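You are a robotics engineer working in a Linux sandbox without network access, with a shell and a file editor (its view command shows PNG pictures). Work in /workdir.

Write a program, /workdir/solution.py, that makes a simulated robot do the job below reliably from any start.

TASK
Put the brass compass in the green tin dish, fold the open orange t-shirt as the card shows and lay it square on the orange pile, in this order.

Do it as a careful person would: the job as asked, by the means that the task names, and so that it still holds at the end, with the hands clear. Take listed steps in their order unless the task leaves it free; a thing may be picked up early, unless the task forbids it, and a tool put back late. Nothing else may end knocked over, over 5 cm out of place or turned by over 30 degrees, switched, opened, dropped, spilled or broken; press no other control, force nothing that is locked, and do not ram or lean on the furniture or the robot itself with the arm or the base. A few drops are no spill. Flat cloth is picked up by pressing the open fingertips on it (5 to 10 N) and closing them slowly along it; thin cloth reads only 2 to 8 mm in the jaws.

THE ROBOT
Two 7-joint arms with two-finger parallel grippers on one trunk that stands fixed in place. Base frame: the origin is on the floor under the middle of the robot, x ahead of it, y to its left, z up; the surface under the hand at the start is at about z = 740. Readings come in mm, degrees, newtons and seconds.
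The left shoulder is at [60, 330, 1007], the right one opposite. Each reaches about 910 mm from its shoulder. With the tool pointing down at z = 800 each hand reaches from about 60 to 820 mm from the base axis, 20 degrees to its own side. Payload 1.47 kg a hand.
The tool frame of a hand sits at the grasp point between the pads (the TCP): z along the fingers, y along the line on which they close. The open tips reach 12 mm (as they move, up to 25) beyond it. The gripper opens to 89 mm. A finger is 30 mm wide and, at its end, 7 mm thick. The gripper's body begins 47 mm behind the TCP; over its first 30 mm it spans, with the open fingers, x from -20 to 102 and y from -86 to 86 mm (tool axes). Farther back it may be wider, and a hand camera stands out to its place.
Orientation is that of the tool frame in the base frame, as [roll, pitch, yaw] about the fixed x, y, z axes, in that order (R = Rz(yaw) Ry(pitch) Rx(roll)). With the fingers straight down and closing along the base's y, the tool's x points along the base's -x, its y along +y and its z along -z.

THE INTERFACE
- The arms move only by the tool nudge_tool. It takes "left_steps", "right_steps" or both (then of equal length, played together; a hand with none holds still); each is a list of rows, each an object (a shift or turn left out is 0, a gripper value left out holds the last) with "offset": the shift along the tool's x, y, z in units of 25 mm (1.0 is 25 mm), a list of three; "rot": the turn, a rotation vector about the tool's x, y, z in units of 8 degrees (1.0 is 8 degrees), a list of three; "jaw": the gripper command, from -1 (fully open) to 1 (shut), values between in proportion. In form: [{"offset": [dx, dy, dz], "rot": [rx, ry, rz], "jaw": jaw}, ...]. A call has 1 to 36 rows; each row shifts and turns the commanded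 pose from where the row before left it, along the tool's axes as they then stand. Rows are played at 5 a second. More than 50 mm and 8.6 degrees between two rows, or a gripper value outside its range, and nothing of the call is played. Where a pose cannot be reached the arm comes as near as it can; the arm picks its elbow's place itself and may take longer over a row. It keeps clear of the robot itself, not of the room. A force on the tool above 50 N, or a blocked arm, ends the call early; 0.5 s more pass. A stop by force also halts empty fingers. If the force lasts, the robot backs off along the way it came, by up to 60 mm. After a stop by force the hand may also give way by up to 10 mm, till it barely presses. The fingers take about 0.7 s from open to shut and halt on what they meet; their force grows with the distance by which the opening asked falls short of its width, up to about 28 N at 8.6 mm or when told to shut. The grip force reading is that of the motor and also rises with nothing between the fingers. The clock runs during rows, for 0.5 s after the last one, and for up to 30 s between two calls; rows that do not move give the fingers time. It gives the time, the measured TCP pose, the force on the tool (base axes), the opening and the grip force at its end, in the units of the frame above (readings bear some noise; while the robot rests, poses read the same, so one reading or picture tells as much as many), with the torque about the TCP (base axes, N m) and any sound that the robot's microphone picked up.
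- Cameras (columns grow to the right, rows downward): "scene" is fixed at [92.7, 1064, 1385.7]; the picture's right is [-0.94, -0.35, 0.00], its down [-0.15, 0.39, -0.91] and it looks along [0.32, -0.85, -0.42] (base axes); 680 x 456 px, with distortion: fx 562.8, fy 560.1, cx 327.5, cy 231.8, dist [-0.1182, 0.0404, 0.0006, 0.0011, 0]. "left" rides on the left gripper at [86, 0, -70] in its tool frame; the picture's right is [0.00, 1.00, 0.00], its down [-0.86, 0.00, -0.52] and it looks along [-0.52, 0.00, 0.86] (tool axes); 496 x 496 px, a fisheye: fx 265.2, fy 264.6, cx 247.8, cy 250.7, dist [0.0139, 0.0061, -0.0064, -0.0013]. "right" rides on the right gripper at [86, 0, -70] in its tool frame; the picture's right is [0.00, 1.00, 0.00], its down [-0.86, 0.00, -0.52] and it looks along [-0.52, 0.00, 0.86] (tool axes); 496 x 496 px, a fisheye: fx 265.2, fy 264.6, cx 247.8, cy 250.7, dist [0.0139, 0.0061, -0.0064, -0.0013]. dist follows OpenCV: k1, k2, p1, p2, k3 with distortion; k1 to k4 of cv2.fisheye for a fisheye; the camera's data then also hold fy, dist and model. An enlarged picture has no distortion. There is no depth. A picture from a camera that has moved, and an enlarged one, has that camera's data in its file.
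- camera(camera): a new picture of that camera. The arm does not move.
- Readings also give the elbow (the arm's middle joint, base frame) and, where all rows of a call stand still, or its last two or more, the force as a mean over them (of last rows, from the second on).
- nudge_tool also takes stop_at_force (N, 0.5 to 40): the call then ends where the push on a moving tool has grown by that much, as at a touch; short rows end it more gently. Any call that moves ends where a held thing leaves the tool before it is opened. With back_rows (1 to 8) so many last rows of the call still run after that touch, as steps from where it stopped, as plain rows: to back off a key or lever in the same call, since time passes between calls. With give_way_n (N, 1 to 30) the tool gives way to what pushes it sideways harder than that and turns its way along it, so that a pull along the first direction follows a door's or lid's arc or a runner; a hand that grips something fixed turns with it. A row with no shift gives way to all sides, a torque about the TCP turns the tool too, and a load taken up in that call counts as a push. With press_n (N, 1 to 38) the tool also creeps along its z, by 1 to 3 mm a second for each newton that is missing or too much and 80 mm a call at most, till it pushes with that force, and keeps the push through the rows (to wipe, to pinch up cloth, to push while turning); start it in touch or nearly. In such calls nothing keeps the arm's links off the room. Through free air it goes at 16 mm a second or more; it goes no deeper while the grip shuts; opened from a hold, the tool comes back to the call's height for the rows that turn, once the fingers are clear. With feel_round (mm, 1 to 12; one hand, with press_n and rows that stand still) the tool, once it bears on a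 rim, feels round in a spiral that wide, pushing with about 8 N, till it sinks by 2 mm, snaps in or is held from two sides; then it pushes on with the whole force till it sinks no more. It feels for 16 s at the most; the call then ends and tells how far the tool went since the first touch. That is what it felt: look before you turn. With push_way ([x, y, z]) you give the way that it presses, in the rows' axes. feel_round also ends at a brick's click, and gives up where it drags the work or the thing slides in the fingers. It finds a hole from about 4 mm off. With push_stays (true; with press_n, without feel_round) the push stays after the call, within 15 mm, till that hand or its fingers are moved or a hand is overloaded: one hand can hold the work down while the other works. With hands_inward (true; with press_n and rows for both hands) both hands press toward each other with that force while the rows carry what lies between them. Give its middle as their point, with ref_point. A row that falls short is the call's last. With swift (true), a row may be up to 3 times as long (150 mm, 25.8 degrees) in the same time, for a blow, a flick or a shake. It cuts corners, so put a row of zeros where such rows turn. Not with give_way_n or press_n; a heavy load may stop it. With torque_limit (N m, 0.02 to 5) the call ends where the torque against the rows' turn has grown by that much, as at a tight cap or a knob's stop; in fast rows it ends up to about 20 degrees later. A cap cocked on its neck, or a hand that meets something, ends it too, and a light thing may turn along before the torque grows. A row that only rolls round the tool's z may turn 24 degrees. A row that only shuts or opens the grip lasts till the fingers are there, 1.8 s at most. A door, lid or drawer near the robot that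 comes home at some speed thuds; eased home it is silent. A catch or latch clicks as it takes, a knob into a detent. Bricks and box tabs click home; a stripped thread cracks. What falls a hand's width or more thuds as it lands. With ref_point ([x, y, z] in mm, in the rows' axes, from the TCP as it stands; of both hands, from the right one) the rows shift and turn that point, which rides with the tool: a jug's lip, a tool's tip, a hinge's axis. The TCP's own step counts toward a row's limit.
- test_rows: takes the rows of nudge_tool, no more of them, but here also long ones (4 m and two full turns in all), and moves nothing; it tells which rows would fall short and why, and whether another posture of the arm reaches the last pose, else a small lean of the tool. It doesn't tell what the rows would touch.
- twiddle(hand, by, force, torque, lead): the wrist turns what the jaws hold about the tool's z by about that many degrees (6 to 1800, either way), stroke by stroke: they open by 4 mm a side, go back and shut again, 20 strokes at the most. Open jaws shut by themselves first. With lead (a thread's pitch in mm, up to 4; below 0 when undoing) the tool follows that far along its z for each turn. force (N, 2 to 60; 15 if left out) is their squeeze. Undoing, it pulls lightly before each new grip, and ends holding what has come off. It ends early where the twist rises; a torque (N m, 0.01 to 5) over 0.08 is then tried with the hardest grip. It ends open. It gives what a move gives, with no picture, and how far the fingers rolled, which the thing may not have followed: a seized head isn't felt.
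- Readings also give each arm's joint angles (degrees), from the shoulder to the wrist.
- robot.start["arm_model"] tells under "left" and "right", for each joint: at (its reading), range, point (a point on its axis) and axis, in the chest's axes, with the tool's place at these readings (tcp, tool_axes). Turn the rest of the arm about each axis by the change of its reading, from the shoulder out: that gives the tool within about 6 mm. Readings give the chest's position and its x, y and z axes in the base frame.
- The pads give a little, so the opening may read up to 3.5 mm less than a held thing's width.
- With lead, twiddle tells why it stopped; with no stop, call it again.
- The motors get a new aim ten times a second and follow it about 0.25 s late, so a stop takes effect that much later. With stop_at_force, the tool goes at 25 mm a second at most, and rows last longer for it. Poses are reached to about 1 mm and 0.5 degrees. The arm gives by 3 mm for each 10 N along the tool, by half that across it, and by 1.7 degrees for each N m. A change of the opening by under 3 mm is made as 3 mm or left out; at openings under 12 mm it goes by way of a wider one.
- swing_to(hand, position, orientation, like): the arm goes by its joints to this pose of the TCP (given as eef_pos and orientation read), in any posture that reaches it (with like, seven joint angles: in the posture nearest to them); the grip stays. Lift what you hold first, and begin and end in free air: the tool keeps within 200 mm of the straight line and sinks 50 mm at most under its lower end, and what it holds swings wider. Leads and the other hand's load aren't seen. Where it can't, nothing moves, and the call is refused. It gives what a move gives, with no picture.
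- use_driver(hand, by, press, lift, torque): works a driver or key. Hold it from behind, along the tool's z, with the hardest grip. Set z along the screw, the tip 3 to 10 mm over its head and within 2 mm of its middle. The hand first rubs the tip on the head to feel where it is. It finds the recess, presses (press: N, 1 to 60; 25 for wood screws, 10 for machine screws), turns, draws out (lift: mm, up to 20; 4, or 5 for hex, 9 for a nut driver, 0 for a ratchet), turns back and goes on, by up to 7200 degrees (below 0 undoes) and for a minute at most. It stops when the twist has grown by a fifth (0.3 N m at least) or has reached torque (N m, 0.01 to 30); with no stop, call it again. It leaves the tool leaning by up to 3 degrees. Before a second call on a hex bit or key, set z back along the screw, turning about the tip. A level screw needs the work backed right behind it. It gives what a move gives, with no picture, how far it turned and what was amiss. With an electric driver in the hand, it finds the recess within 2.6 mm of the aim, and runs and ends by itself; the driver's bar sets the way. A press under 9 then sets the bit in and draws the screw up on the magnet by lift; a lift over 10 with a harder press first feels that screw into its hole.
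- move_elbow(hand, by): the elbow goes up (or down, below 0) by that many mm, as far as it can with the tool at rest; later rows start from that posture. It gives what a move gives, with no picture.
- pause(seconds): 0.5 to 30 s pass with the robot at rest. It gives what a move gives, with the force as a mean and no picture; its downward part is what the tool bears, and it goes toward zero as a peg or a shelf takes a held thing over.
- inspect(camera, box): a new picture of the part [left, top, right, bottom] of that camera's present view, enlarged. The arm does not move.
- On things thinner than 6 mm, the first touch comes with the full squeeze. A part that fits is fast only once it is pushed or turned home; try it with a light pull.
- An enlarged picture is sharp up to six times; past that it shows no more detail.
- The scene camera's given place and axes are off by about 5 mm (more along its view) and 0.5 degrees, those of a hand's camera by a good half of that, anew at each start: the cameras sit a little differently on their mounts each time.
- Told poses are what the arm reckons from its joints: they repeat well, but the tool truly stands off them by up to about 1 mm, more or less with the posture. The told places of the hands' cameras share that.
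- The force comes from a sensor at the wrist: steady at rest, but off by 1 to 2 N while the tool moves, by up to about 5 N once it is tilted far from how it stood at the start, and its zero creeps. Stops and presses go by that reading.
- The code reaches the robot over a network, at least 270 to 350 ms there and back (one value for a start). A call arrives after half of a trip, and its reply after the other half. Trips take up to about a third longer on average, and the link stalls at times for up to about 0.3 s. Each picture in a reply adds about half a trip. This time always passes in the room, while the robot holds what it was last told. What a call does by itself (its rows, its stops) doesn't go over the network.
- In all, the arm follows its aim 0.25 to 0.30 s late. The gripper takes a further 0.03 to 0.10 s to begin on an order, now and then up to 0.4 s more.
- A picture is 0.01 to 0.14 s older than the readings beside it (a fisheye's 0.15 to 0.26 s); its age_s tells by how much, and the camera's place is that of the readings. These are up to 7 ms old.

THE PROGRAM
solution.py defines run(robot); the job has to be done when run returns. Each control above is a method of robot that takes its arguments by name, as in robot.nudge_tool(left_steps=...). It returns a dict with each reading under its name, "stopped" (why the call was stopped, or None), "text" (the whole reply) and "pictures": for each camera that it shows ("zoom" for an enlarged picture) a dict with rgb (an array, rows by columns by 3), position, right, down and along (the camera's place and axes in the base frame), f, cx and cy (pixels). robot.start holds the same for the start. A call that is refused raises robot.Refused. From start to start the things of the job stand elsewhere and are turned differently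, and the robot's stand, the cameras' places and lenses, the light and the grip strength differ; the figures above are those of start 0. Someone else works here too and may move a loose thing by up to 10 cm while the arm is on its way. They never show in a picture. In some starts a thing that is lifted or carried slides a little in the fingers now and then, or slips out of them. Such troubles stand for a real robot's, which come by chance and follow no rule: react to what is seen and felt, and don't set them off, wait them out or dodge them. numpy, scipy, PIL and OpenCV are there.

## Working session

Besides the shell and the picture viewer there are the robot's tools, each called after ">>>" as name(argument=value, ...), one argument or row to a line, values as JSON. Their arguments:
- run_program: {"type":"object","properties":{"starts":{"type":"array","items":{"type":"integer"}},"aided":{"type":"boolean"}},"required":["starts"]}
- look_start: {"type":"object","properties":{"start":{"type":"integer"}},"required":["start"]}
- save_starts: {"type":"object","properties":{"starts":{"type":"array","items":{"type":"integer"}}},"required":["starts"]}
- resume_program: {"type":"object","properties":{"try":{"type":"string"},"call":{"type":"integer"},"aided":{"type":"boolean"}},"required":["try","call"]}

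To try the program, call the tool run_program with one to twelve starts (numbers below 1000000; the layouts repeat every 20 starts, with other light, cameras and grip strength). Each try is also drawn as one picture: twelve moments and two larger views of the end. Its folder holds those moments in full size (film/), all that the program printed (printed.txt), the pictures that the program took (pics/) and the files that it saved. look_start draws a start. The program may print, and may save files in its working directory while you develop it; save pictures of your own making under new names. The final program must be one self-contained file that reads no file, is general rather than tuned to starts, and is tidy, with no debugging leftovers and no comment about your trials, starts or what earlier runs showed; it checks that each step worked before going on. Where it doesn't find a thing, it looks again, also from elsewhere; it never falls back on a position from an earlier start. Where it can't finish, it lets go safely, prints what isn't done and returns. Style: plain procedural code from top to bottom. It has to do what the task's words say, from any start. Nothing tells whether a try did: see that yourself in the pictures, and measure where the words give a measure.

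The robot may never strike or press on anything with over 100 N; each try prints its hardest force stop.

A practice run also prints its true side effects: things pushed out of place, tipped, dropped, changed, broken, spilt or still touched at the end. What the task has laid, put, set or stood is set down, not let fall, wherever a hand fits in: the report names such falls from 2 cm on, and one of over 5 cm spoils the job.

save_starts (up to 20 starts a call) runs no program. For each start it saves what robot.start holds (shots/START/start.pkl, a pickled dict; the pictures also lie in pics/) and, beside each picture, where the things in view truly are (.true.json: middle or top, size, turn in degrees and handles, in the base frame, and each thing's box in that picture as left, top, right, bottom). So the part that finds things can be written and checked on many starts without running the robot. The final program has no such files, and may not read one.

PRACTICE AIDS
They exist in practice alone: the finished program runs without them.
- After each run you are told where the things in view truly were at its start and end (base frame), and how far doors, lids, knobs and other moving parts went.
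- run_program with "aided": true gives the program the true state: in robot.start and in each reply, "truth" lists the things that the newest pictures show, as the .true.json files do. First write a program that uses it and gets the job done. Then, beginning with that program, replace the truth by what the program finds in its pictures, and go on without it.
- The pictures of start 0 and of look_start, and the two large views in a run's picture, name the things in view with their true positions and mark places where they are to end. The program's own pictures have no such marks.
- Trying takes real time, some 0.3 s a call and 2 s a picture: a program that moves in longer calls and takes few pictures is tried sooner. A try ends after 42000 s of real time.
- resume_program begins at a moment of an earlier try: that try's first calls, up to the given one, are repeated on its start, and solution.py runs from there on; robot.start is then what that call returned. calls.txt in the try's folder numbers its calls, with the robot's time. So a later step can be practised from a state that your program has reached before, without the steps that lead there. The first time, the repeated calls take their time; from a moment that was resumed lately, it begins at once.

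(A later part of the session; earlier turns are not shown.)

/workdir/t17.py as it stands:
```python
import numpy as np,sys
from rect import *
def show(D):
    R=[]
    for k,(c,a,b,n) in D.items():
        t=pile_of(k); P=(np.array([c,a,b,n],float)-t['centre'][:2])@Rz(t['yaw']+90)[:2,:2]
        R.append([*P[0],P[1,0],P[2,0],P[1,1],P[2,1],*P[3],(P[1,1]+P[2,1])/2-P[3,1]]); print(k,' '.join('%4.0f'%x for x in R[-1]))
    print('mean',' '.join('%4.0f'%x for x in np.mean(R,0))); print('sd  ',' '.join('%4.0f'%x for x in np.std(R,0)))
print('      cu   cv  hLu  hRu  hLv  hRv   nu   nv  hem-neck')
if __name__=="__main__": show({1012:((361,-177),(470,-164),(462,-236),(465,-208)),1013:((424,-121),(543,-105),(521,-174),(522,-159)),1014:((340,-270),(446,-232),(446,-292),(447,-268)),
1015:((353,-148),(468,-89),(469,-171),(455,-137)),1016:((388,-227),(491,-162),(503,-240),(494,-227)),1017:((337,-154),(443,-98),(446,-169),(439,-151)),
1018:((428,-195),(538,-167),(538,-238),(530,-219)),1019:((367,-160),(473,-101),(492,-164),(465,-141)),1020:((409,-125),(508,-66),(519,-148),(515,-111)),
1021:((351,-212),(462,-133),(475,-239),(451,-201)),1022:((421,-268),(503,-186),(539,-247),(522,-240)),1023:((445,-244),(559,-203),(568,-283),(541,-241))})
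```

View /workdir/view/a.jpg

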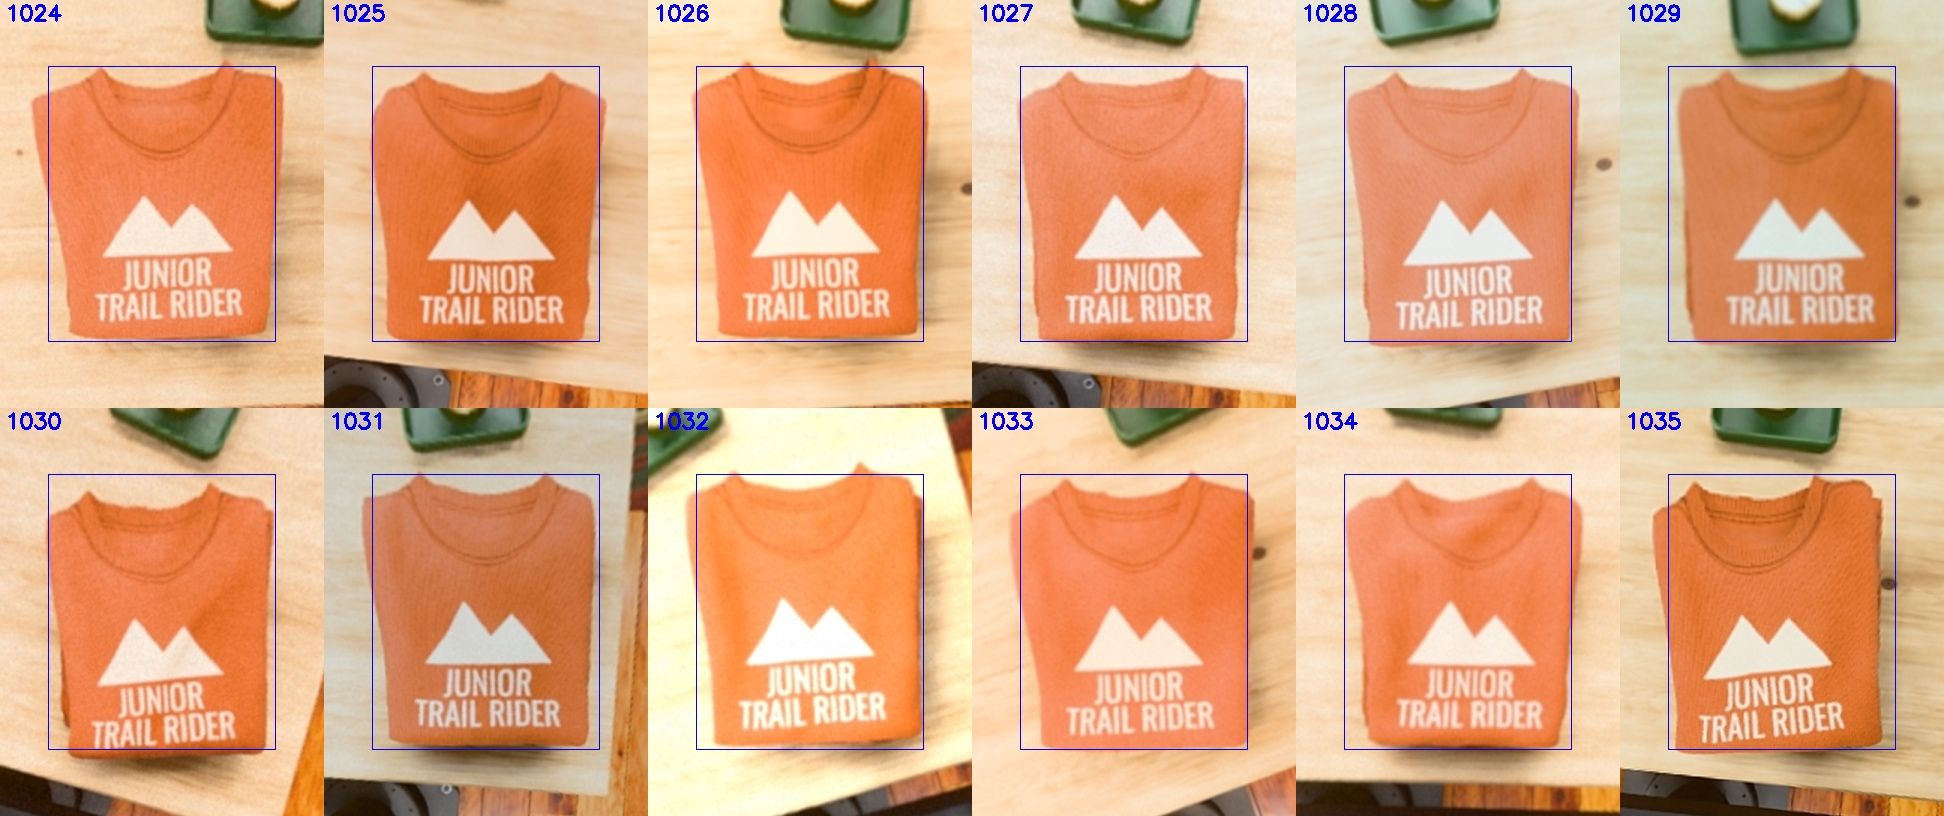

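```bash
cd /workdir && cp solution.py old/solution_021.py && python - <<'E'
from t17 import *
show({1024:((385,-118),(495,-63),(492,-163),(488,-121)),1025:((392,-263),(496,-204),(505,-285),(498,-250)),1026:((383,-149),(490,-122),(489,-179),(490,-151)),
1027:((396,-265),(494,-230),(506,-280),(506,-250)),1028:((417,-161),(522,-158),(521,-205),(524,-172)),1029:((380,-183),(484,-142),(487,-199),(490,-183)),
1030:((359,-233),(456,-178),(475,-233),(457,-192)),1031:((404,-260),(508,-215),(510,-279),(511,-251)),1032:((364,-172),(479,-159),(460,-230),(473,-190)),
1033:((423,-121),(539,-121),(511,-192),(524,-150)),1034:((348,-278),(452,-238),(457,-307),(454,-278)),1035:((343,-145),(448,-103),(453,-164),(448,-122))})
E
python meas.py 21 | tail -2
```

```text
      cu   cv  hLu  hRu  hLv  hRv   nu   nv  hem-neck
1024    2    3  110  110   62  -38  105    4    8
1025   -7    1  103  103   47  -35  100    1    5
1026   -1    1  104  106   34  -23  106    5    0
1027   -7   -2   94  101   22  -29  104    1   -4
1028   -6   -5   97  104   16  -30  101    3  -10
1029   -5   -6   98  102   37  -20  105   -4   12
1030  -13   -2   95   98   24  -34   92   10  -15
1031   -6    1  101   99   39  -25  101    3    4
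1032   -2    1  104  106   46  -28  107   14   -5
1033   -2    0  107  105   40  -36  103    8   -6
1034   -1   -3  104  107   35  -34  105   -5    5
1035  -13    4   96   95   35  -26   94   16  -12
mean   -5   -1  101  103   36  -30  102    5   -1
sd      4    3    5    4   12    5    4    6    8
mean   97  -96   89  -92   81  -89  193  171  100  105   96 -116 -115  -54   -4  2.3    0
sd    6.6  5.3  5.1  4.0  3.6  3.8  6.6  2.0  4.7  4.6  3.9  4.6  4.1  4.6  5.9  2.1  0.0
```

```bash
cd /workdir && ls && cmp solution.py old/solution_021.py && echo same && cat mk.sh && ls src && wc -l solution.py
```

```text
data.py
dur.py
exp
fin.py
fl.py
geo.py
ik.py
meas.py
mk.sh
multi.py
old
ov.py
pics
rect.py
runs
sheet.py
shots
solution.py
src
start0
strip.py
strips.py
t1.py
t10.py
t11.py
t12.py
t13.py
t14.py
t15.py
t16.py
t17.py
t2.py
t3.py
t4.py
t5.py
t6.py
t7.py
t8.py
t9.py
view
same
#!/bin/bash
cd /workdir; cat src/a_head.py src/b_see.py src/c_move.py src/d_job.py "$@" > solution.py
a_head.py
b_see.py
c_move.py
d_job.py
dev.py
736 solution.py
```

```bash
cd /workdir && sed -n 1,420p solution.py
```

```text
"""Put the compass in the dish, fold the t-shirt and lay it on the pile.

The fold is the card's: both sides go to the back, then the hem goes behind the
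collar. Each fold line is pinched up with both hands, lifted till the loose part
hangs, and laid down over that part, so the shirt stays face up throughout.

Lengths are in mm and angles in degrees. A place is (x, y, yaw) in the base
frame. A thing's own axes are u (for a shirt: from hem to collar) and v (left).
"""
import cv2
import numpy as np
from scipy.spatial.transform import Rotation

TABLE = 740.0
SHOULDERS = {"left": np.array([60.0, 330.0, 1007.0]), "right": np.array([60.0, -330.0, 1007.0])}
SIDES = {"left": 1, "right": -1}
FINGER = 25.0        # from the TCP to the shut fingertips
WIDE = 89.0          # the gripper's full opening

COMPASS_WIDTH, COMPASS_HEIGHT = 50.0, 19.0
DISH_HEIGHT = 20.0
PILE_HEIGHT = 42.0   # nominal; it is felt before the shirt is laid on it
FOLD_V = 79.0        # the side folds, from the shirt's middle line
FOLD_U = 219.0       # the cross fold, from the hem

# Left halves of outlines, as (u, v).
OPEN_HALF = [(-1, 0), (-1, 166), (259, 166), (247, 203), (337, 260), (400, 157),
             (433, 68), (445, 54), (434, 30), (431, 0)]
FOLDED_HALF = [(-1, 0), (-1, FOLD_V + 3), (422, FOLD_V + 2), (426, 68), (437, 54), (424, 30), (421, 0)]
PILE_HALF = [(-114, 0), (-112, 56), (-105, 78), (-88, 88), (80, 91), (90, 82), (98, 60),
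             (107, 50), (98, 25), (96, 0)]
DISH_HALF = [(-51, 0), (-51, 50), (-40, 60), (40, 60), (51, 50), (51, 0)]
RIM_HALF = [(-9, 0), (-9, 23), (9, 23), (9, 0)]
DIAL_HALF = [(-23 * np.cos(a), 23 * np.sin(a)) for a in np.linspace(0, np.pi, 13)]


class Unfinished(Exception):
    """The job can't go on; the message says why."""


# ---------------------------------------------------------------- geometry

def turn(axis, angle):
    return Rotation.from_euler(axis, angle, degrees=True).as_matrix()


def at(place, u, v, z):
    """The base-frame point that lies at (u, v) of a place, at height z."""
    c, s = np.cos(np.radians(place[2])), np.sin(np.radians(place[2]))
    return np.stack(np.broadcast_arrays(place[0] + c * u - s * v, place[1] + s * u + c * v, z), -1)


def own(place, points):
    """The (u, v) of base-frame points in a place's axes."""
    return (np.asarray(points)[..., :2] - place[:2]) @ turn("z", place[2])[:2, :2]


def outline(left_half, right_half=None):
    right = np.array(right_half or left_half, float)[-2:0:-1] * [1, -1]
    return np.vstack([np.array(left_half, float), right])


def depth_inside(thing, place, point):
    """How far a point lies inside a thing's outline (below 0: outside)."""
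    u, v = own(place, point)
    return cv2.pointPolygonTest(thing["outline"].astype(np.float32), (float(u), float(v)), True)


# ---------------------------------------------------------------- seeing

def orangeness(rgb):
    red, green = rgb[..., 0] + 1, rgb[..., 1]
    return np.where(red > 70, np.clip((0.76 - green / red) / 0.12, -2, 2), np.nan)


def greenness(rgb):
    red, green, blue = rgb[..., 0], rgb[..., 1], rgb[..., 2]
    return np.clip(((green - np.maximum(red, blue)) / (green + 20) - 0.04) / 0.06, -2, 2)


def whiteness(rgb):
    return (rgb.min(-1) - 160) / 70


def brassness(rgb):
    red, green, blue = rgb[..., 0] + 10, rgb[..., 1], rgb[..., 2]
    return np.clip(np.minimum.reduce([(green - blue) / red - 0.33, 4 * (green / red - 0.59),
                                      (red - 110) / 300]) / 0.08, -2, 2)


def describe(name, shape, tone, height, band, yaws, least=0.75, exact_from=-np.inf):
    """What a thing looks like from above: its outline, at that height over what it lies on,
    has that tone inside and lacks it for `band` mm outside, along the `least` share of it.
    Only the outline left of v = `exact_from` is exact enough to take the thing's place from."""
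    return {"name": name, "outline": shape, "tone": tone, "height": height, "band": band,
            "yaws": yaws, "least": least, "exact_from": exact_from}


UPRIGHT = range(-44, 45, 4)
OPEN_SHIRT = describe("open t-shirt", outline(OPEN_HALF), orangeness, 3, 16, UPRIGHT)
HALF_SHIRT = describe("half-folded t-shirt", outline(OPEN_HALF, FOLDED_HALF), orangeness, 5, 16, UPRIGHT,
                      least=0.72, exact_from=-70)
STRIP = describe("t-shirt with its sides in", outline(FOLDED_HALF), orangeness, 8, 16, UPRIGHT)
PILE = describe("pile", outline(PILE_HALF), orangeness, PILE_HEIGHT - 9, 14, UPRIGHT)
DISH = describe("dish", outline(DISH_HALF), greenness, 14, 9, range(-90, 90, 10), 0.68)
COMPASS = describe("compass", outline(DIAL_HALF), whiteness, COMPASS_HEIGHT, 4, [0], 0.66)
TIPPED_COMPASS = describe("compass", outline(RIM_HALF), brassness, 36, 6, range(-90, 90, 15))


def sample(picture, values, points):
    """A per-pixel map of a hand camera's picture, read at base-frame points (nan: unseen)."""
    rays = points - picture["position"]
    x, y, z = (rays @ np.array(picture[axis]) for axis in ("right", "down", "along"))
    radius = np.hypot(x, y) + 1e-9
    angle = np.arctan2(radius, z)
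    scale = angle * (1 + sum(k * angle ** (2 * i + 2) for i, k in enumerate(picture["dist"]))) / radius
    column = picture["cx"] + picture["f"] * x * scale
    row = picture["cy"] + picture["fy"] * y * scale
    read = cv2.remap(values.astype(np.float32), column.astype(np.float32), row.astype(np.float32),
                     cv2.INTER_LINEAR, borderValue=np.nan)
    own_gripper = row > 0.8 * values.shape[0]
    return np.where((angle > 1.05) | own_gripper, np.nan, read)


def tone_map(picture, thing):
    return thing["tone"](picture["rgb"].astype(np.float32))


def candidates(picture, thing, z, near, within):
    """The places that match a thing's outline best, in a view straightened onto the plane z."""
    step = thing["band"] / 3
    size = int((np.linalg.norm(thing["outline"], axis=1).max() + thing["band"]) / step) + 1
    count = int(within / step)
    axis = np.arange(-count - size, count + size + 1) * step
    ground = at((near[0], near[1], 0), axis[:, None], axis[None, :], z)
    view = np.clip(np.nan_to_num(sample(picture, tone_map(picture, thing), ground)), -1, 1)
    scores = []
    for yaw in thing["yaws"]:
        corners = at((0, 0, yaw), *thing["outline"].T, 0)[:, 1::-1] / step + size
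        shape = np.zeros((2 * size + 1, 2 * size + 1), np.uint8)
        cv2.fillPoly(shape, [np.round(corners * 16).astype(np.int32)], 1, shift=4)
        brush = cv2.getStructuringElement(cv2.MORPH_ELLIPSE, (7, 7))
        inner, outer = shape - cv2.erode(shape, brush), cv2.dilate(shape, brush) - shape
        pattern = (inner / inner.sum() - outer / outer.sum()).astype(np.float32)
        scores.append(cv2.matchTemplate(view, pattern, cv2.TM_CCORR))
    best, best_yaw = np.max(scores, 0), np.argmax(scores, 0)
    places = []
    for _ in range(5):
        i, j = np.unravel_index(best.argmax(), best.shape)
        places.append(np.array([near[0] + (i - count) * step, near[1] + (j - count) * step,
                                thing["yaws"][best_yaw[i, j]]]))
        best[max(i - 12, 0):i + 13, max(j - 12, 0):j + 13] = -np.inf
    return places


def rim_points(shape, spacing):
    """Points along an outline, with its outward normals there."""
    points, normals = [], []
    for start, end in zip(shape, np.roll(shape, -1, 0)):
        length = np.linalg.norm(end - start)
        count = max(int(length / spacing), 1)
        for share in (np.arange(count) + 0.5) / count:
            points.append(start + share * (end - start))
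            normals.append(np.array([start[1] - end[1], end[0] - start[0]]) / length)
    return np.array(points), np.array(normals)


def edge_offsets(pictures, thing, place, z, reach):
    """For the outline's points in view: (u, v), normal, and how far outside of them
    the thing's edge lies (nan where there is none within reach)."""
    points, normals = rim_points(thing["outline"], thing["band"] / 2)
    width = int(np.clip(thing["band"] / 3, 2, 4))
    steps = np.arange(-reach - width, reach + width) + 0.5
    lines = points[:, None] + normals[:, None] * steps[:, None]
    kernel = np.r_[np.ones(width), -np.ones(width)] / width
    found = []
    for picture in pictures:
        profiles = sample(picture, tone_map(picture, thing), at(place, lines[..., 0], lines[..., 1], z))
        drops = np.lib.stride_tricks.sliding_window_view(profiles, 2 * width, axis=1) @ kernel
        seen = ~np.isnan(drops).any(1)
        offsets = np.where(drops[seen].max(1) > 0.45, drops[seen].argmax(1) - reach, np.nan)
        found.append(np.column_stack([points[seen], normals[seen], offsets]))
    found = np.vstack(found)
    return found[:, :2], found[:, 2:4], found[:, 4]


def fit(pictures, thing, place, z):
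    """Settle an outline on the edges near it. Gives the place, and the shares of the
    outline that are in view and, of those, that lie on an edge."""
    place = np.array(place, float)
    band = thing["band"]
    size = np.linalg.norm(thing["outline"], axis=1).max()
    for reach in (band + 2, band + 2, band // 2 + 2, band // 2 + 2):
        points, normals, offsets = edge_offsets(pictures, thing, place, z, reach)
        hit = ~np.isnan(offsets) & (points[:, 1] > thing["exact_from"])
        (u, v), (nu, nv) = points[hit].T, normals[hit].T
        effect = np.column_stack([nu, nv, (u * nv - v * nu) / size])
        change = np.zeros(3)
        for _ in range(5):
            weight = 1 / (1 + ((offsets[hit] - effect @ change) / (reach / 3)) ** 2)
            change = np.linalg.solve(effect.T * weight @ effect + 0.1 * np.eye(3), effect.T * weight @ offsets[hit])
        place = np.r_[at(place, change[0], change[1], 0)[:2], place[2] + np.degrees(change[2] / size)]
    in_view = len(offsets) / len(rim_points(thing["outline"], band / 2)[0])
    on_edge = np.sum(np.abs(offsets) <= band / 2 + 1) / max(len(offsets), 1)
    return place, in_view, on_edge


def best_fit(picture, thing, z, near, within):
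    fits = [fit([picture], thing, place, z) for place in candidates(picture, thing, z, near, within)]
    return max(fits, key=lambda result: result[1] * result[2])


def locate(picture, thing, near, within, support=TABLE):
    """A thing's place in a picture, or None."""
    place, in_view, on_edge = best_fit(picture, thing, support + thing["height"], near, within)
    return place if in_view > 0.7 and on_edge > thing["least"] else None


def moved_ahead(picture, distance):
    return {**picture, "position": np.array(picture["position"]) + distance * np.array(picture["along"])}


def camera_error(picture, thing, near, within):
    """How far ahead of its given place a camera truly sits, judged by the size at which it shows a thing."""
    z = TABLE + thing["height"]
    place, in_view, _ = best_fit(picture, thing, z, near, within)
    if in_view < 0.7:
        return 0
    misfits = {}
    for distance in range(-20, 21, 2):
        view = [moved_ahead(picture, distance)]
        offsets = edge_offsets(view, thing, fit(view, thing, place, z)[0], z, 12)[2]
        misfits[distance] = np.mean(np.fmin(np.abs(offsets), 6))
    best = min(misfits, key=misfits.get)
    return best if misfits[best] < 2.5 else 0


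def locate_compass(picture, look, pile, near, within):
    """The compass's place and the height of what it lies on, as (x, y, yaw, z), or None."""
    for support in (TABLE + PILE_HEIGHT, TABLE + 2):
        place = locate(picture, look, near, within, support)
        if place is not None and (depth_inside(PILE, pile, place) > 0) == (support > TABLE + 10):
            return np.r_[place, support]
    return None


def overhangs(picture, pile, z):
    """For each of the pile's four sides, how far the cloth reaches beyond it at points along it."""
    points, normals = rim_points(PILE["outline"], 7)
    lines = points[:, None] + normals[:, None] * np.arange(-40, 40)[:, None]
    tones = sample(picture, tone_map(picture, PILE), at(pile, lines[..., 0], lines[..., 1], z))
    cloth = tones > np.nanmedian(tones[:, :25]) - 0.8
    beyond = np.cumprod(cloth[:, 40:], axis=1).sum(1)
    short = np.cumprod(~cloth[:, 39::-1], axis=1).sum(1)
    seen = ~np.isnan(tones[:, :40]).any(1)
    return [(beyond - short)[seen & (normals @ way > 0.9)] for way in ((1, 0), (-1, 0), (0, 1), (0, -1))]


def print_middle(picture, place, us, z):
    """The (u, v) of the white chest print between two values of u, or None if there is none."""
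    u, v = np.meshgrid(np.arange(*us, 2.0), np.arange(-70, 71, 2.0))
    white = sample(picture, tone_map(picture, PILE), at(place, u, v, z)) < -0.3
    return np.array([u[white].mean(), v[white].mean()]) if white.sum() > 200 else None


# ---------------------------------------------------------------- moving

readings = {}        # the robot's latest
camera_errors = {"left": 0, "right": 0}
ROWS_PER_CALL = 13

# Fingertip place, spin of the tool about the vertical, and the arm's posture there.
STANCES = {
    ("left", "down"): ((420, 200, 1055), 0, (-7, -15, 20, 118, 5, 76, -162)),
    ("right", "down"): ((400, -180, 1020), 0, (25, -15, 0, 125, 0, 70, -152)),
    ("right", "along"): ((350, -140, 950), -180, (45, -5, 0, 130, 0, 55, 40)),
    ("left", "across"): ((480, 300, 920), 270, (10, -4, 0, 126, 18, 54, 98)),
    ("right", "across"): ((450, -80, 920), 90, (36, 17, 0, 101, 16, 56, 111)),
}


def tool(yaw, spin=0, lean=0):
    """Fingers down and closing along v, then spun about the vertical, then leaning toward +u."""
    return turn("z", yaw) @ turn("y", -lean) @ turn("z", spin) @ np.diag([-1.0, 1.0, -1.0])


def axes(hand):
    return Rotation.from_euler("xyz", readings[hand + "_orientation"], degrees=True).as_matrix()


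def tip(hand):
    return np.array(readings[hand + "_eef_pos"]) + FINGER * axes(hand)[:, 2]


def gap(hand):
    return readings[hand + "_finger_gap"]


def jaw(opening):
    return float(np.clip(1 - 2 * opening / WIDE, -1, 1))


def lean_to_reach(targets, yaw):
    """The least lean along u at which each (hand, fingertip point) is in easy reach."""
    def strain(lean):
        worst = 0
        for hand, point in targets:
            wrist = point - 272 * tool(yaw, 0, lean)[:, 2] - SHOULDERS[hand]
            out = np.hypot(wrist[0], wrist[1])
            worst = max(worst, 200 - out, out - 62 - np.sqrt(649 ** 2 - wrist[2] ** 2))
        return worst
    return min(sorted(range(-14, 31), key=abs), key=strain)


def play(robot, rows, **options):
    """Play each hand's rows and keep the readings. Tells whether the robot took the call."""
    try:
        readings.update(robot.nudge_tool(**{hand + "_steps": rows[hand] for hand in rows}, **options))
        return True
    except robot.Refused:
        readings.update(robot.pause(seconds=0.5))
        return False


def in_steps(paths, step):
    """The hands' paths, from where they are, cut into equally many short steps."""
    poses = {hand: [(tip(hand), axes(hand), None)] for hand in paths}
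    for leg in zip(*paths.values()):
        legs, count = {}, 1
        for hand, (point, rotation, opening) in zip(paths, leg):
            start, start_rotation, _ = poses[hand][-1]
            swing = Rotation.from_matrix(start_rotation.T @ rotation).as_rotvec()
            legs[hand] = (start, point - start, start_rotation, swing, opening)
            count = max(count, np.linalg.norm(point - start) / step, np.degrees(np.linalg.norm(swing)) / 7)
        count = int(np.ceil(count))
        for hand, (start, shift, start_rotation, swing, opening) in legs.items():
            for share in np.arange(1, count + 1) / count:
                rotation = start_rotation @ Rotation.from_rotvec(share * swing).as_matrix()
                poses[hand].append((start + share * shift, rotation, opening))
    return {hand: poses[hand][1:] for hand in paths}


def rows_through(hand, poses):
    rows, before, old = [], tip(hand), axes(hand)
    for after, new, opening in poses:
        shift = (after - FINGER * new[:, 2]) - (before - FINGER * old[:, 2])
        rows.append({"offset": (old.T @ shift / 25).tolist(), "jaw": jaw(opening),
                     "rot": (Rotation.from_matrix(old.T @ new).as_rotvec(degrees=True) / 8).tolist()})
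        before, old = after, new
    return rows


def move(robot, paths, step=40, **options):
    """Take the hands together through their lists of (fingertip point, axes, opening),
    at `step` mm a row. Tells whether they got to the end."""
    poses, lead = in_steps(paths, step), next(iter(paths))
    done = refusals = 0
    while done < len(poses[lead]) and refusals < 3:
        part = {hand: poses[hand][done:done + ROWS_PER_CALL] for hand in paths}
        if play(robot, {hand: rows_through(hand, part[hand]) for hand in paths}, **options):
            if readings["stopped"]:
                return False
            done += ROWS_PER_CALL
        else:
            refusals += 1
            done += int(np.argmin([np.linalg.norm(point - tip(lead)) for point, _, _ in part[lead]]))
    return all(np.linalg.norm(tip(hand) - paths[hand][-1][0]) < 10 for hand in paths)


def grip(robot, hands, openings, **options):
    """Work the fingers alone, one opening a row. Tells whether the robot took the call."""
    return play(robot, {hand: [{"jaw": jaw(opening)} for opening in openings] for hand in hands}, **options)


def rise(robot, hands, height, opening):
    paths = {hand: [(np.r_[tip(hand)[:2], max(tip(hand)[2], height)], axes(hand), opening)] for hand in hands}
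    move(robot, paths)


def touch_down(robot, hands, lowest, opening):
    """Lower the hands gently till they meet something. Tells whether they did."""
    paths = {hand: [(np.r_[tip(hand)[:2], lowest], axes(hand), opening)] for hand in hands}
    move(robot, paths, step=4, stop_at_force=3)
    return bool(readings["stopped"])


def take_stance(robot, hand, name):
    point, spin, posture = STANCES[hand, name]
    rotation = tool(0, spin)
    readings.update(robot.swing_to(
        hand=hand, position=(np.array(point) - FINGER * rotation[:, 2]).tolist(), like=list(posture),
        orientation=Rotation.from_matrix(rotation).as_euler("xyz", degrees=True).tolist()))
    if np.linalg.norm(tip(hand) - point) > 30:
        raise Unfinished(f"the {hand} arm was held up on its way")


def photo(robot, hand):
    return moved_ahead(robot.camera(camera=hand)["pictures"][hand], camera_errors[hand])


def views(robot, hand, over, height):
    """Pictures from an empty hand above a point, then from other places around it."""
    for shift in ((0, 0), (90, 0), (0, 90), (0, -90), (-60, 0)):
        point = np.array([np.clip(over[0] + shift[0], 300, 620), over[1] + shift[1], height])
        if np.linalg.norm(point - tip(hand)) > 5 or gap(hand) < WIDE - 5:
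            move(robot, {hand: [(point, axes(hand), WIDE)]})
        yield photo(robot, hand)


def find(robot, hand, thing, over, near, within):
    for picture in views(robot, hand, over, TABLE + 280):
        place = locate(picture, thing, near, within)
        if place is not None:
            return place
    raise Unfinished(f"the {thing['name']} was not found")


# ---------------------------------------------------------------- the compass

RIGHT_OF_TABLE = np.array([400.0, -180.0])
```

```bash
cd /workdir && sed -n 420,740p solution.py; cat fin.py
```

```text
RIGHT_OF_TABLE = np.array([400.0, -180.0])
PILE_AREA, DISH_AREA = ((450, -180), 260), ((550, -180), 330)    # where to search: middle and radius


def look_at_right_side(robot, pile=None):
    """The places of the pile, the dish and the compass, and which look the compass has."""
    dish = None
    for look, within in ((COMPASS, 290), (TIPPED_COMPASS, 140)):
        for picture in views(robot, "right", RIGHT_OF_TABLE, TABLE + 280):
            pile = locate(picture, PILE, *PILE_AREA) if pile is None else pile
            dish = locate(picture, DISH, *DISH_AREA) if dish is None else dish
            if pile is None or dish is None:
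                continue
            for near, reach in ((dish, 35), (0.4 * pile + 0.6 * dish, within)):
                compass = locate_compass(picture, look, pile, near, reach)
                if compass is not None:
                    return pile, dish, compass, look
    raise Unfinished(f"the {'pile' if pile is None else 'dish' if dish is None else 'compass'} was not found")


def lies_in_dish(compass, dish):
    return depth_inside(DISH, dish, compass) > COMPASS_WIDTH / 2 - 2


def easy_yaw(yaw):
    """Of the two yaws that close the fingers along the same line, the one that suits the right wrist."""
    return (yaw + 135) % 180 - 135


def free_yaw(compass, pile, dish):
    """The yaw nearest to straight at which both fingers come down clear of the pile's and the dish's edges."""
    def clearance(yaw):
        fingers = at((compass[0], compass[1], yaw), 0, np.array([-40, 40]), 0)
        room = [abs(depth_inside(DISH, dish, finger)) for finger in fingers]
        if compass[3] < TABLE + 10:
            room += [-depth_inside(PILE, pile, finger) for finger in fingers]
        return min(room + [22])
    return max((0, -30, 30, -60, -90), key=clearance)


def pick_compass(robot, compass, look, pile, dish):
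    """Tells whether the right hand holds the compass afterwards."""
    hover = TABLE + PILE_HEIGHT + 75
    for _ in range(4):
        rotation = tool(free_yaw(compass, pile, dish) if look is COMPASS else easy_yaw(compass[2]))
        move(robot, {"right": [(at(compass, 0, 0, hover), rotation, WIDE)]})
        aim, compass = compass, locate_compass(photo(robot, "right"), look, pile, compass, 130)
        if compass is None:
            return False
        if np.linalg.norm(compass[:2] - aim[:2]) < 12:
            break
    top = compass[3] + look["height"]
    move(robot, {"right": [(at(compass, 0, 0, z), rotation, 74) for z in (top + 20, top)]})
    blocked = touch_down(robot, ["right"], compass[3] + 2, 74)
    if not blocked or tip("right")[2] < top - 14:
        grip(robot, ["right"], [0])
        if abs(gap("right") - COMPASS_WIDTH) < 6:
            return True
        grip(robot, ["right"], [74])
    rise(robot, ["right"], hover, 74)
    return False


def place_compass(robot, dish):
    """Carry the compass low to the dish, which the left hand's camera watches, and set it down."""
    height = TABLE + PILE_HEIGHT + 18
    rise(robot, ["right"], height, 0)
    for _ in range(4):
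        move(robot, {"right": [(at(dish, 0, 0, height), tool(easy_yaw(dish[2])), 0)]})
        seen = locate(photo(robot, "left"), DISH, dish, 130)
        if gap("right") < 30 or seen is None or np.linalg.norm(seen[:2] - dish[:2]) < 14:
            break
        dish = seen
    if gap("right") > 30:
        move(robot, {"right": [(np.r_[tip("right")[:2], TABLE + DISH_HEIGHT + 14], axes("right"), 0)]})
        touch_down(robot, ["right"], TABLE, 0)
    grip(robot, ["right"], [62, 62])
    rise(robot, ["right"], TABLE + 140, 62)


def put_compass_in_dish(robot):
    for _ in range(6):
        move(robot, {"right": [(np.r_[RIGHT_OF_TABLE, TABLE + 280], tool(0), WIDE)],
                     "left": [(np.array([450, 110, TABLE + 300]), tool(0), WIDE)]})
        pile, dish, compass, look = look_at_right_side(robot)
        if lies_in_dish(compass, dish):
            return pile, dish
        if pick_compass(robot, compass, look, pile, dish):
            place_compass(robot, dish)
    raise Unfinished("the compass would not stay in the dish")


def feel_pile_top(robot, pile):
    expected = TABLE + PILE_HEIGHT
    move(robot, {"right": [(at(pile, 0, 0, expected + 70), tool(0), 0), (at(pile, 0, 0, expected + 25), tool(0), 0)]})
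    felt = touch_down(robot, ["right"], expected - 25, 0)
    top = tip("right")[2]
    rise(robot, ["right"], TABLE + 190, WIDE)
    if not felt:
        raise Unfinished("the pile is not where it was seen")
    return top


# ---------------------------------------------------------------- the shirt

LEFT_OF_TABLE = np.array([420.0, 210.0])
HEM_AREA = ((280, 200), 200)

# Where each hand pinches: (u, v, spin of the tool). On a side fold, v counts from the fold line.
SIDE_GRIPS = {"left": (402, 4, 0), "right": (20, 0, -180)}
CROSS_GRIPS = {"left": (FOLD_U, FOLD_V - 14, 270), "right": (FOLD_U, 14 - FOLD_V, 90)}
SIDE_BITE, CROSS_BITE = 34, 50    # the openings from which the fingers gather the cloth
GATHERED = 3                      # the opening to which they close on it, less than its thickness
PRESS = 6.5                       # N


def both_hold():
    return all(2.3 < gap(hand) < 15 for hand in SIDES)


def look_at_shirt(robot):
    """How far the shirt is folded, and its place (the middle of the hem)."""
    for picture in views(robot, "left", LEFT_OF_TABLE, TABLE + 315):
        for stage in (OPEN_SHIRT, HALF_SHIRT, STRIP):
            place = locate(picture, stage, *HEM_AREA)
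            if place is not None:
                if print_middle(picture, place, (220, 350), TABLE + stage["height"]) is None:
                    raise Unfinished("the t-shirt does not lie face up")
                return stage, place, picture
    raise Unfinished("the t-shirt was not found lying flat")


def pinch_line(robot, stage, place, overview, grips, bite):
    """Pinch up the cloth with both hands, each at its (u, v, spin, lean).
    Gives the shirt's place as seen from close by, or None if they don't both hold it."""
    z = TABLE + stage["height"]

    def poses(height):
        return {hand: [(at(place, u, v, z + height + 15 * abs(np.sin(np.radians(lean)))),
                        tool(place[2], spin, lean), bite)] for hand, (u, v, spin, lean) in grips.items()}

    if not move(robot, poses(90)):
        return None
    close_views = [photo(robot, hand) for hand in grips]
    if fit(close_views, stage, place, z)[2] < 0.6:
        return None
    place = fit(close_views + [overview], stage, place, z)[0]
    move(robot, poses(2))
    if grip(robot, grips, [bite] * 4 + [GATHERED] * 2, press_n=PRESS) and both_hold():
        move(robot, {hand: [(tip(hand) + [0, 0, 28], axes(hand), 0)] for hand in grips}, step=14)
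        if both_hold():
            return place
        move(robot, poses(2), step=14)
    grip(robot, grips, [bite, bite])
    move(robot, poses(90))
    return None


def fold_side(robot, stage, place, overview, obstacles):
    """Fold the right side of the open shirt, or the left side of the half-folded one, to the back."""
    if stage is OPEN_SHIRT:
        # The lay-down drags the shirt flat and toward the middle of the table, as far as there is room.
        line, outward, height, run = -FOLD_V, -1, 172, 190
        end = max(np.clip(55 - place[1], -200, -110), own(place, obstacles)[:, 1].max() + 65)
        slide = (end - line) * np.tan(np.radians(place[2])) - 5
    else:
        # The first fold must stay on the table: no higher than the shirt is wide, and no drag.
        line, outward, height, run = FOLD_V, 1, 2 * FOLD_V - 14, 2 * FOLD_V - 10
        end, slide = line + 2, 0
    top = end - outward * run
    far_u = SIDE_GRIPS["left"][0]
    lean = lean_to_reach([("left", at(place, far_u, line, TABLE + 90)),
                          ("left", at(place, far_u + slide, top, TABLE + height)),
                          ("left", at(place, far_u + slide, end + outward * 35, TABLE + 90))], place[2])
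    grips = {hand: (u, line + v, spin, lean if hand == "left" else 0) for hand, (u, v, spin) in SIDE_GRIPS.items()}
    place = pinch_line(robot, stage, place, overview, grips, SIDE_BITE)
    if place is None:
        return
    held = {hand: (own(place, tip(hand))[0] + 2 * SIDES[hand] + slide, axes(hand)) for hand in grips}

    def through(*points):
        return {hand: [(at(place, u, v + SIDE_GRIPS[hand][1], TABLE + 2 + z), rotation, opening)
                       for v, z, opening in points] for hand, (u, rotation) in held.items()}

    move(robot, through((line + 0.8 * (top - line), 0.9 * height, 0), (top, height, 0), (top, height, 0)), step=22)
    if not both_hold():
        end = line
    move(robot, through((end - outward * 15, 25, 0), (end, 12, 0)), step=18)
    clear = end + outward * 35
    move(robot, through(*[(end, 12, 16)] * 3, (clear, 14, 16)), step=10)
    move(robot, through((clear, 90, SIDE_BITE)))
    move(robot, {"left": [(np.r_[LEFT_OF_TABLE, TABLE + 315], tool(0), WIDE)],
                 "right": [(np.array(STANCES["right", "along"][0]), tool(0, -180), WIDE)]})


def fold_sides(robot, pile, dish):
    obstacles = np.vstack([at(pile, *PILE["outline"].T, 0), at(dish, *DISH["outline"].T, 0)])
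    take_stance(robot, "right", "along")
    for _ in range(7):
        stage, place, overview = look_at_shirt(robot)
        if stage is STRIP:
            return place, overview
        fold_side(robot, stage, place, overview, obstacles)
    raise Unfinished("the sides could not be folded in")


def fold_onto_pile(robot, strip, overview, pile, pile_top):
    """Lift the strip by its middle, so that the hem hangs behind the collar, and lay it on the pile.
    Gives the pile's place, or None if the hands got no hold of the strip."""
    take_stance(robot, "left", "across")
    grips = {hand: (u, v, spin, 0) for hand, (u, v, spin) in CROSS_GRIPS.items()}
    strip = pinch_line(robot, STRIP, strip, overview, grips, CROSS_BITE)
    if strip is None:
        return None
    taut = {hand: own(strip, tip(hand))[1] + 2 * SIDES[hand] for hand in grips}

    def carry(place, points, step, opening=0):
        """Take the fold through these (u, height over the pile) of a place."""
        paths = {hand: [] for hand in grips}
        for u, z in points:
            tips = [(hand, at(place, u, v, pile_top + z)) for hand, v in taut.items()]
            lean = lean_to_reach(tips, place[2])
            for hand, point in tips:
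                paths[hand].append((point, tool(place[2], CROSS_GRIPS[hand][2], lean), opening))
        if not move(robot, paths, step=step):
            raise Unfinished("the hands were held up with the t-shirt")
        if opening == 0 and not both_hold():
            raise Unfinished("the t-shirt slipped from the fingers")

    # The hanging ends meet the pile at its collar end, and the fold is drawn on to the other end.
    hang = FOLD_U - CROSS_BITE / 2 + 7
    start, end, low = 169, -86, 18
    carry(strip, [(FOLD_U, hang + 15)], 20)
    for _ in range(3):
        carry(pile, [(start, hang + 15), (start, hang)], 22)
        seen = locate(photo(robot, "right"), PILE, pile, 125)
        if seen is None or np.linalg.norm(seen[:2] - pile[:2]) < 15:
            break
        pile = seen
    carry(pile, [(start - 90, hang - 45), (end + 20, low + 16), (end, low)], 18)
    carry(pile, [(end, low)] * 3 + [(end - 35, low + 4)], 10, opening=24)
    carry(pile, [(end - 35, low + 55), (0, 180)], 40, opening=24)
    return pile


def fold_and_stack(robot, pile, dish, pile_top):
    for _ in range(3):
        strip, overview = fold_sides(robot, pile, dish)
        take_stance(robot, "right", "across")
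        pile = find(robot, "right", PILE, at(pile, -60, 86, 0), pile, 125)
        laid_on = fold_onto_pile(robot, strip, overview, pile, pile_top)
        rise(robot, SIDES, TABLE + 190, WIDE)
        take_stance(robot, "left", "down")
        if laid_on is not None:
            take_stance(robot, "right", "down")
            return laid_on
    raise Unfinished("the t-shirt could not be picked up by its middle")


def check_stack(robot, pile, pile_top):
    """Measure the laid shirt against the pile: its edges, what sticks out, and its print."""
    z = pile_top + 14
    for picture in views(robot, "right", pile, TABLE + 300):
        sides = overhangs(picture, pile, z)
        if min(len(side) for side in sides) < 8:
            continue
        off = max(abs(np.median(side)) for side in sides)
        out = max(np.percentile(side, 90) - np.median(side) for side in sides)
        middle = print_middle(picture, pile, (-110, 20), z)
        if off > 25:
            raise Unfinished(f"an edge of the folded t-shirt is {off:.0f} mm off the pile's")
        if out > 15:
            raise Unfinished(f"part of the folded t-shirt sticks out by {out:.0f} mm")
        if middle is None or abs(middle[1]) > 25:
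            raise Unfinished("the folded t-shirt's front does not lie square on top")
        return
    raise Unfinished("the folded t-shirt's edges were not seen on the pile")


# ---------------------------------------------------------------- the job

def get_ready(robot):
    """Bring the hands over the table, and check each one's camera on a thing of known size."""
    for hand, thing, area in (("right", PILE, PILE_AREA), ("left", OPEN_SHIRT, HEM_AREA)):
        take_stance(robot, hand, "down")
        camera_errors[hand] += camera_error(photo(robot, hand), thing, *area)


def let_go(robot):
    """Set down whatever the hands hold, and lift them clear."""
    holding = [hand for hand in SIDES if 1 < gap(hand) < 55 and readings[hand + "_gripper_force"] > 2]
    if holding:
        touch_down(robot, holding, TABLE + 5, 0)
        grip(robot, holding, [max(map(gap, holding)) + 15] * 2)
    for hand in SIDES:
        rise(robot, [hand], TABLE + 190, max(gap(hand), 20))


def run(robot):
    readings.update(robot.start)
    compass_job, shirt_job = "put the compass in the dish", "fold the t-shirt and lay it square on the pile"
    left_to_do = [compass_job, shirt_job]
    try:
        get_ready(robot)
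        pile, dish = put_compass_in_dish(robot)
        left_to_do = [shirt_job]
        pile_top = feel_pile_top(robot, pile)
        pile = fold_and_stack(robot, pile, dish, pile_top)
        check_stack(robot, pile, pile_top)
        left_to_do = [compass_job]
        _, dish, compass, _ = look_at_right_side(robot, pile)
        if not lies_in_dish(compass, dish):
            raise Unfinished("it no longer lies there")
        print("Done: the compass is in the dish and the folded t-shirt lies on the pile.")
    except (Unfinished, robot.Refused) as trouble:
        print(f"Not done: {'; '.join(left_to_do)} ({trouble}).")
        let_go(robot)
# fin.py BATCH: finished outline against the bare pile's, both from the right camera (along-view error corrected)
import sys,warnings; warnings.simplefilter('ignore')
from rect import *
g={}; exec(open('src/a_head.py').read()+open('src/b_see.py').read(),g)
s=.5
def mask(p,t,z):
    im=plane(p,t['centre'],t['yaw']+90,z,170,135,s).astype(float); o=im[...,1]/(im[...,0]+1); box=np.s_[280:400,130:160]
    core=np.median(o[box]); bg=np.median(o[200:500,-12:])
    m=((o<(core+min(max(bg,core+.2),.9))/2)&(im[...,0]>70)).astype(np.uint8); m=cv2.morphologyEx(m,cv2.MORPH_OPEN,np.ones((7,7))); m[600:]=0
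    n,lab,st,_=cv2.connectedComponentsWithStats(m); big=(lab==np.bincount(lab[box].ravel()).argmax()).astype(np.uint8)
    c=max(cv2.findContours(big,cv2.RETR_EXTERNAL,cv2.CHAIN_APPROX_NONE)[0],key=cv2.contourArea); F=np.zeros_like(big); cv2.drawContours(F,[c],0,1,-1); return F,im
def edges(F):
    R=np.array([(135-np.nonzero(F[int((170-u)/s)])[0][[0,-1]]*s) for u in range(-88,84,4)]); C=np.array([170-np.nonzero(F[:,int((135-v)/s)])[0][[0,-1]]*s for v in range(-68,69,4)])
    return R[:,0],-R[:,1],C[:,0],-C[:,1]
ims=[]; T=[]
print('start | median edge L R far near | max L R far near | size W L (median) W L (max) | pile L R far near')
for d in runs(int(sys.argv[1])):
    k=int(d.split('start')[1]); t=pile_of(k); fs=sorted(glob.glob(d+'/pics/*_right.png'))
    e=g['camera_error'](load(fs[1]),g['PILE'],(450,-180),260)
    F,im=mask(g['moved_ahead'](load(end_view(d)),e),t,797); E=edges(F)
    P=edges(mask(g['moved_ahead'](load(fs[1]),e),t,773)[0])
    m=[np.median(x) for x in E]; M=[x.max() for x in E]; r=[*m,*M,m[0]+m[1],m[2]+m[3],M[0]+M[1],M[2]+M[3],*[np.median(x) for x in P]]; T.append(r)
    print(k,*['%4.0f'%x+(' |' if i%4==3 else '') for i,x in enumerate(r)],'out %.0f'%max(np.array(M)-m))
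    im=cv2.resize(im.astype(np.uint8),None,fx=.6,fy=.6,interpolation=cv2.INTER_AREA); q=.6/s
    cv2.rectangle(im,(int((135-94.5)*q),int((170-114.5)*q)),(int((135+94.5)*q),int((170+114.5)*q)),(0,0,255),1); cv2.putText(im,str(k),(5,20),0,.7,(0,0,255),2); ims.append(im)
print('mean',*['%4.0f'%x+(' |' if i%4==3 else '') for i,x in enumerate(np.mean(T,0))])
save('view/a.jpg',grid(ims,6))
```

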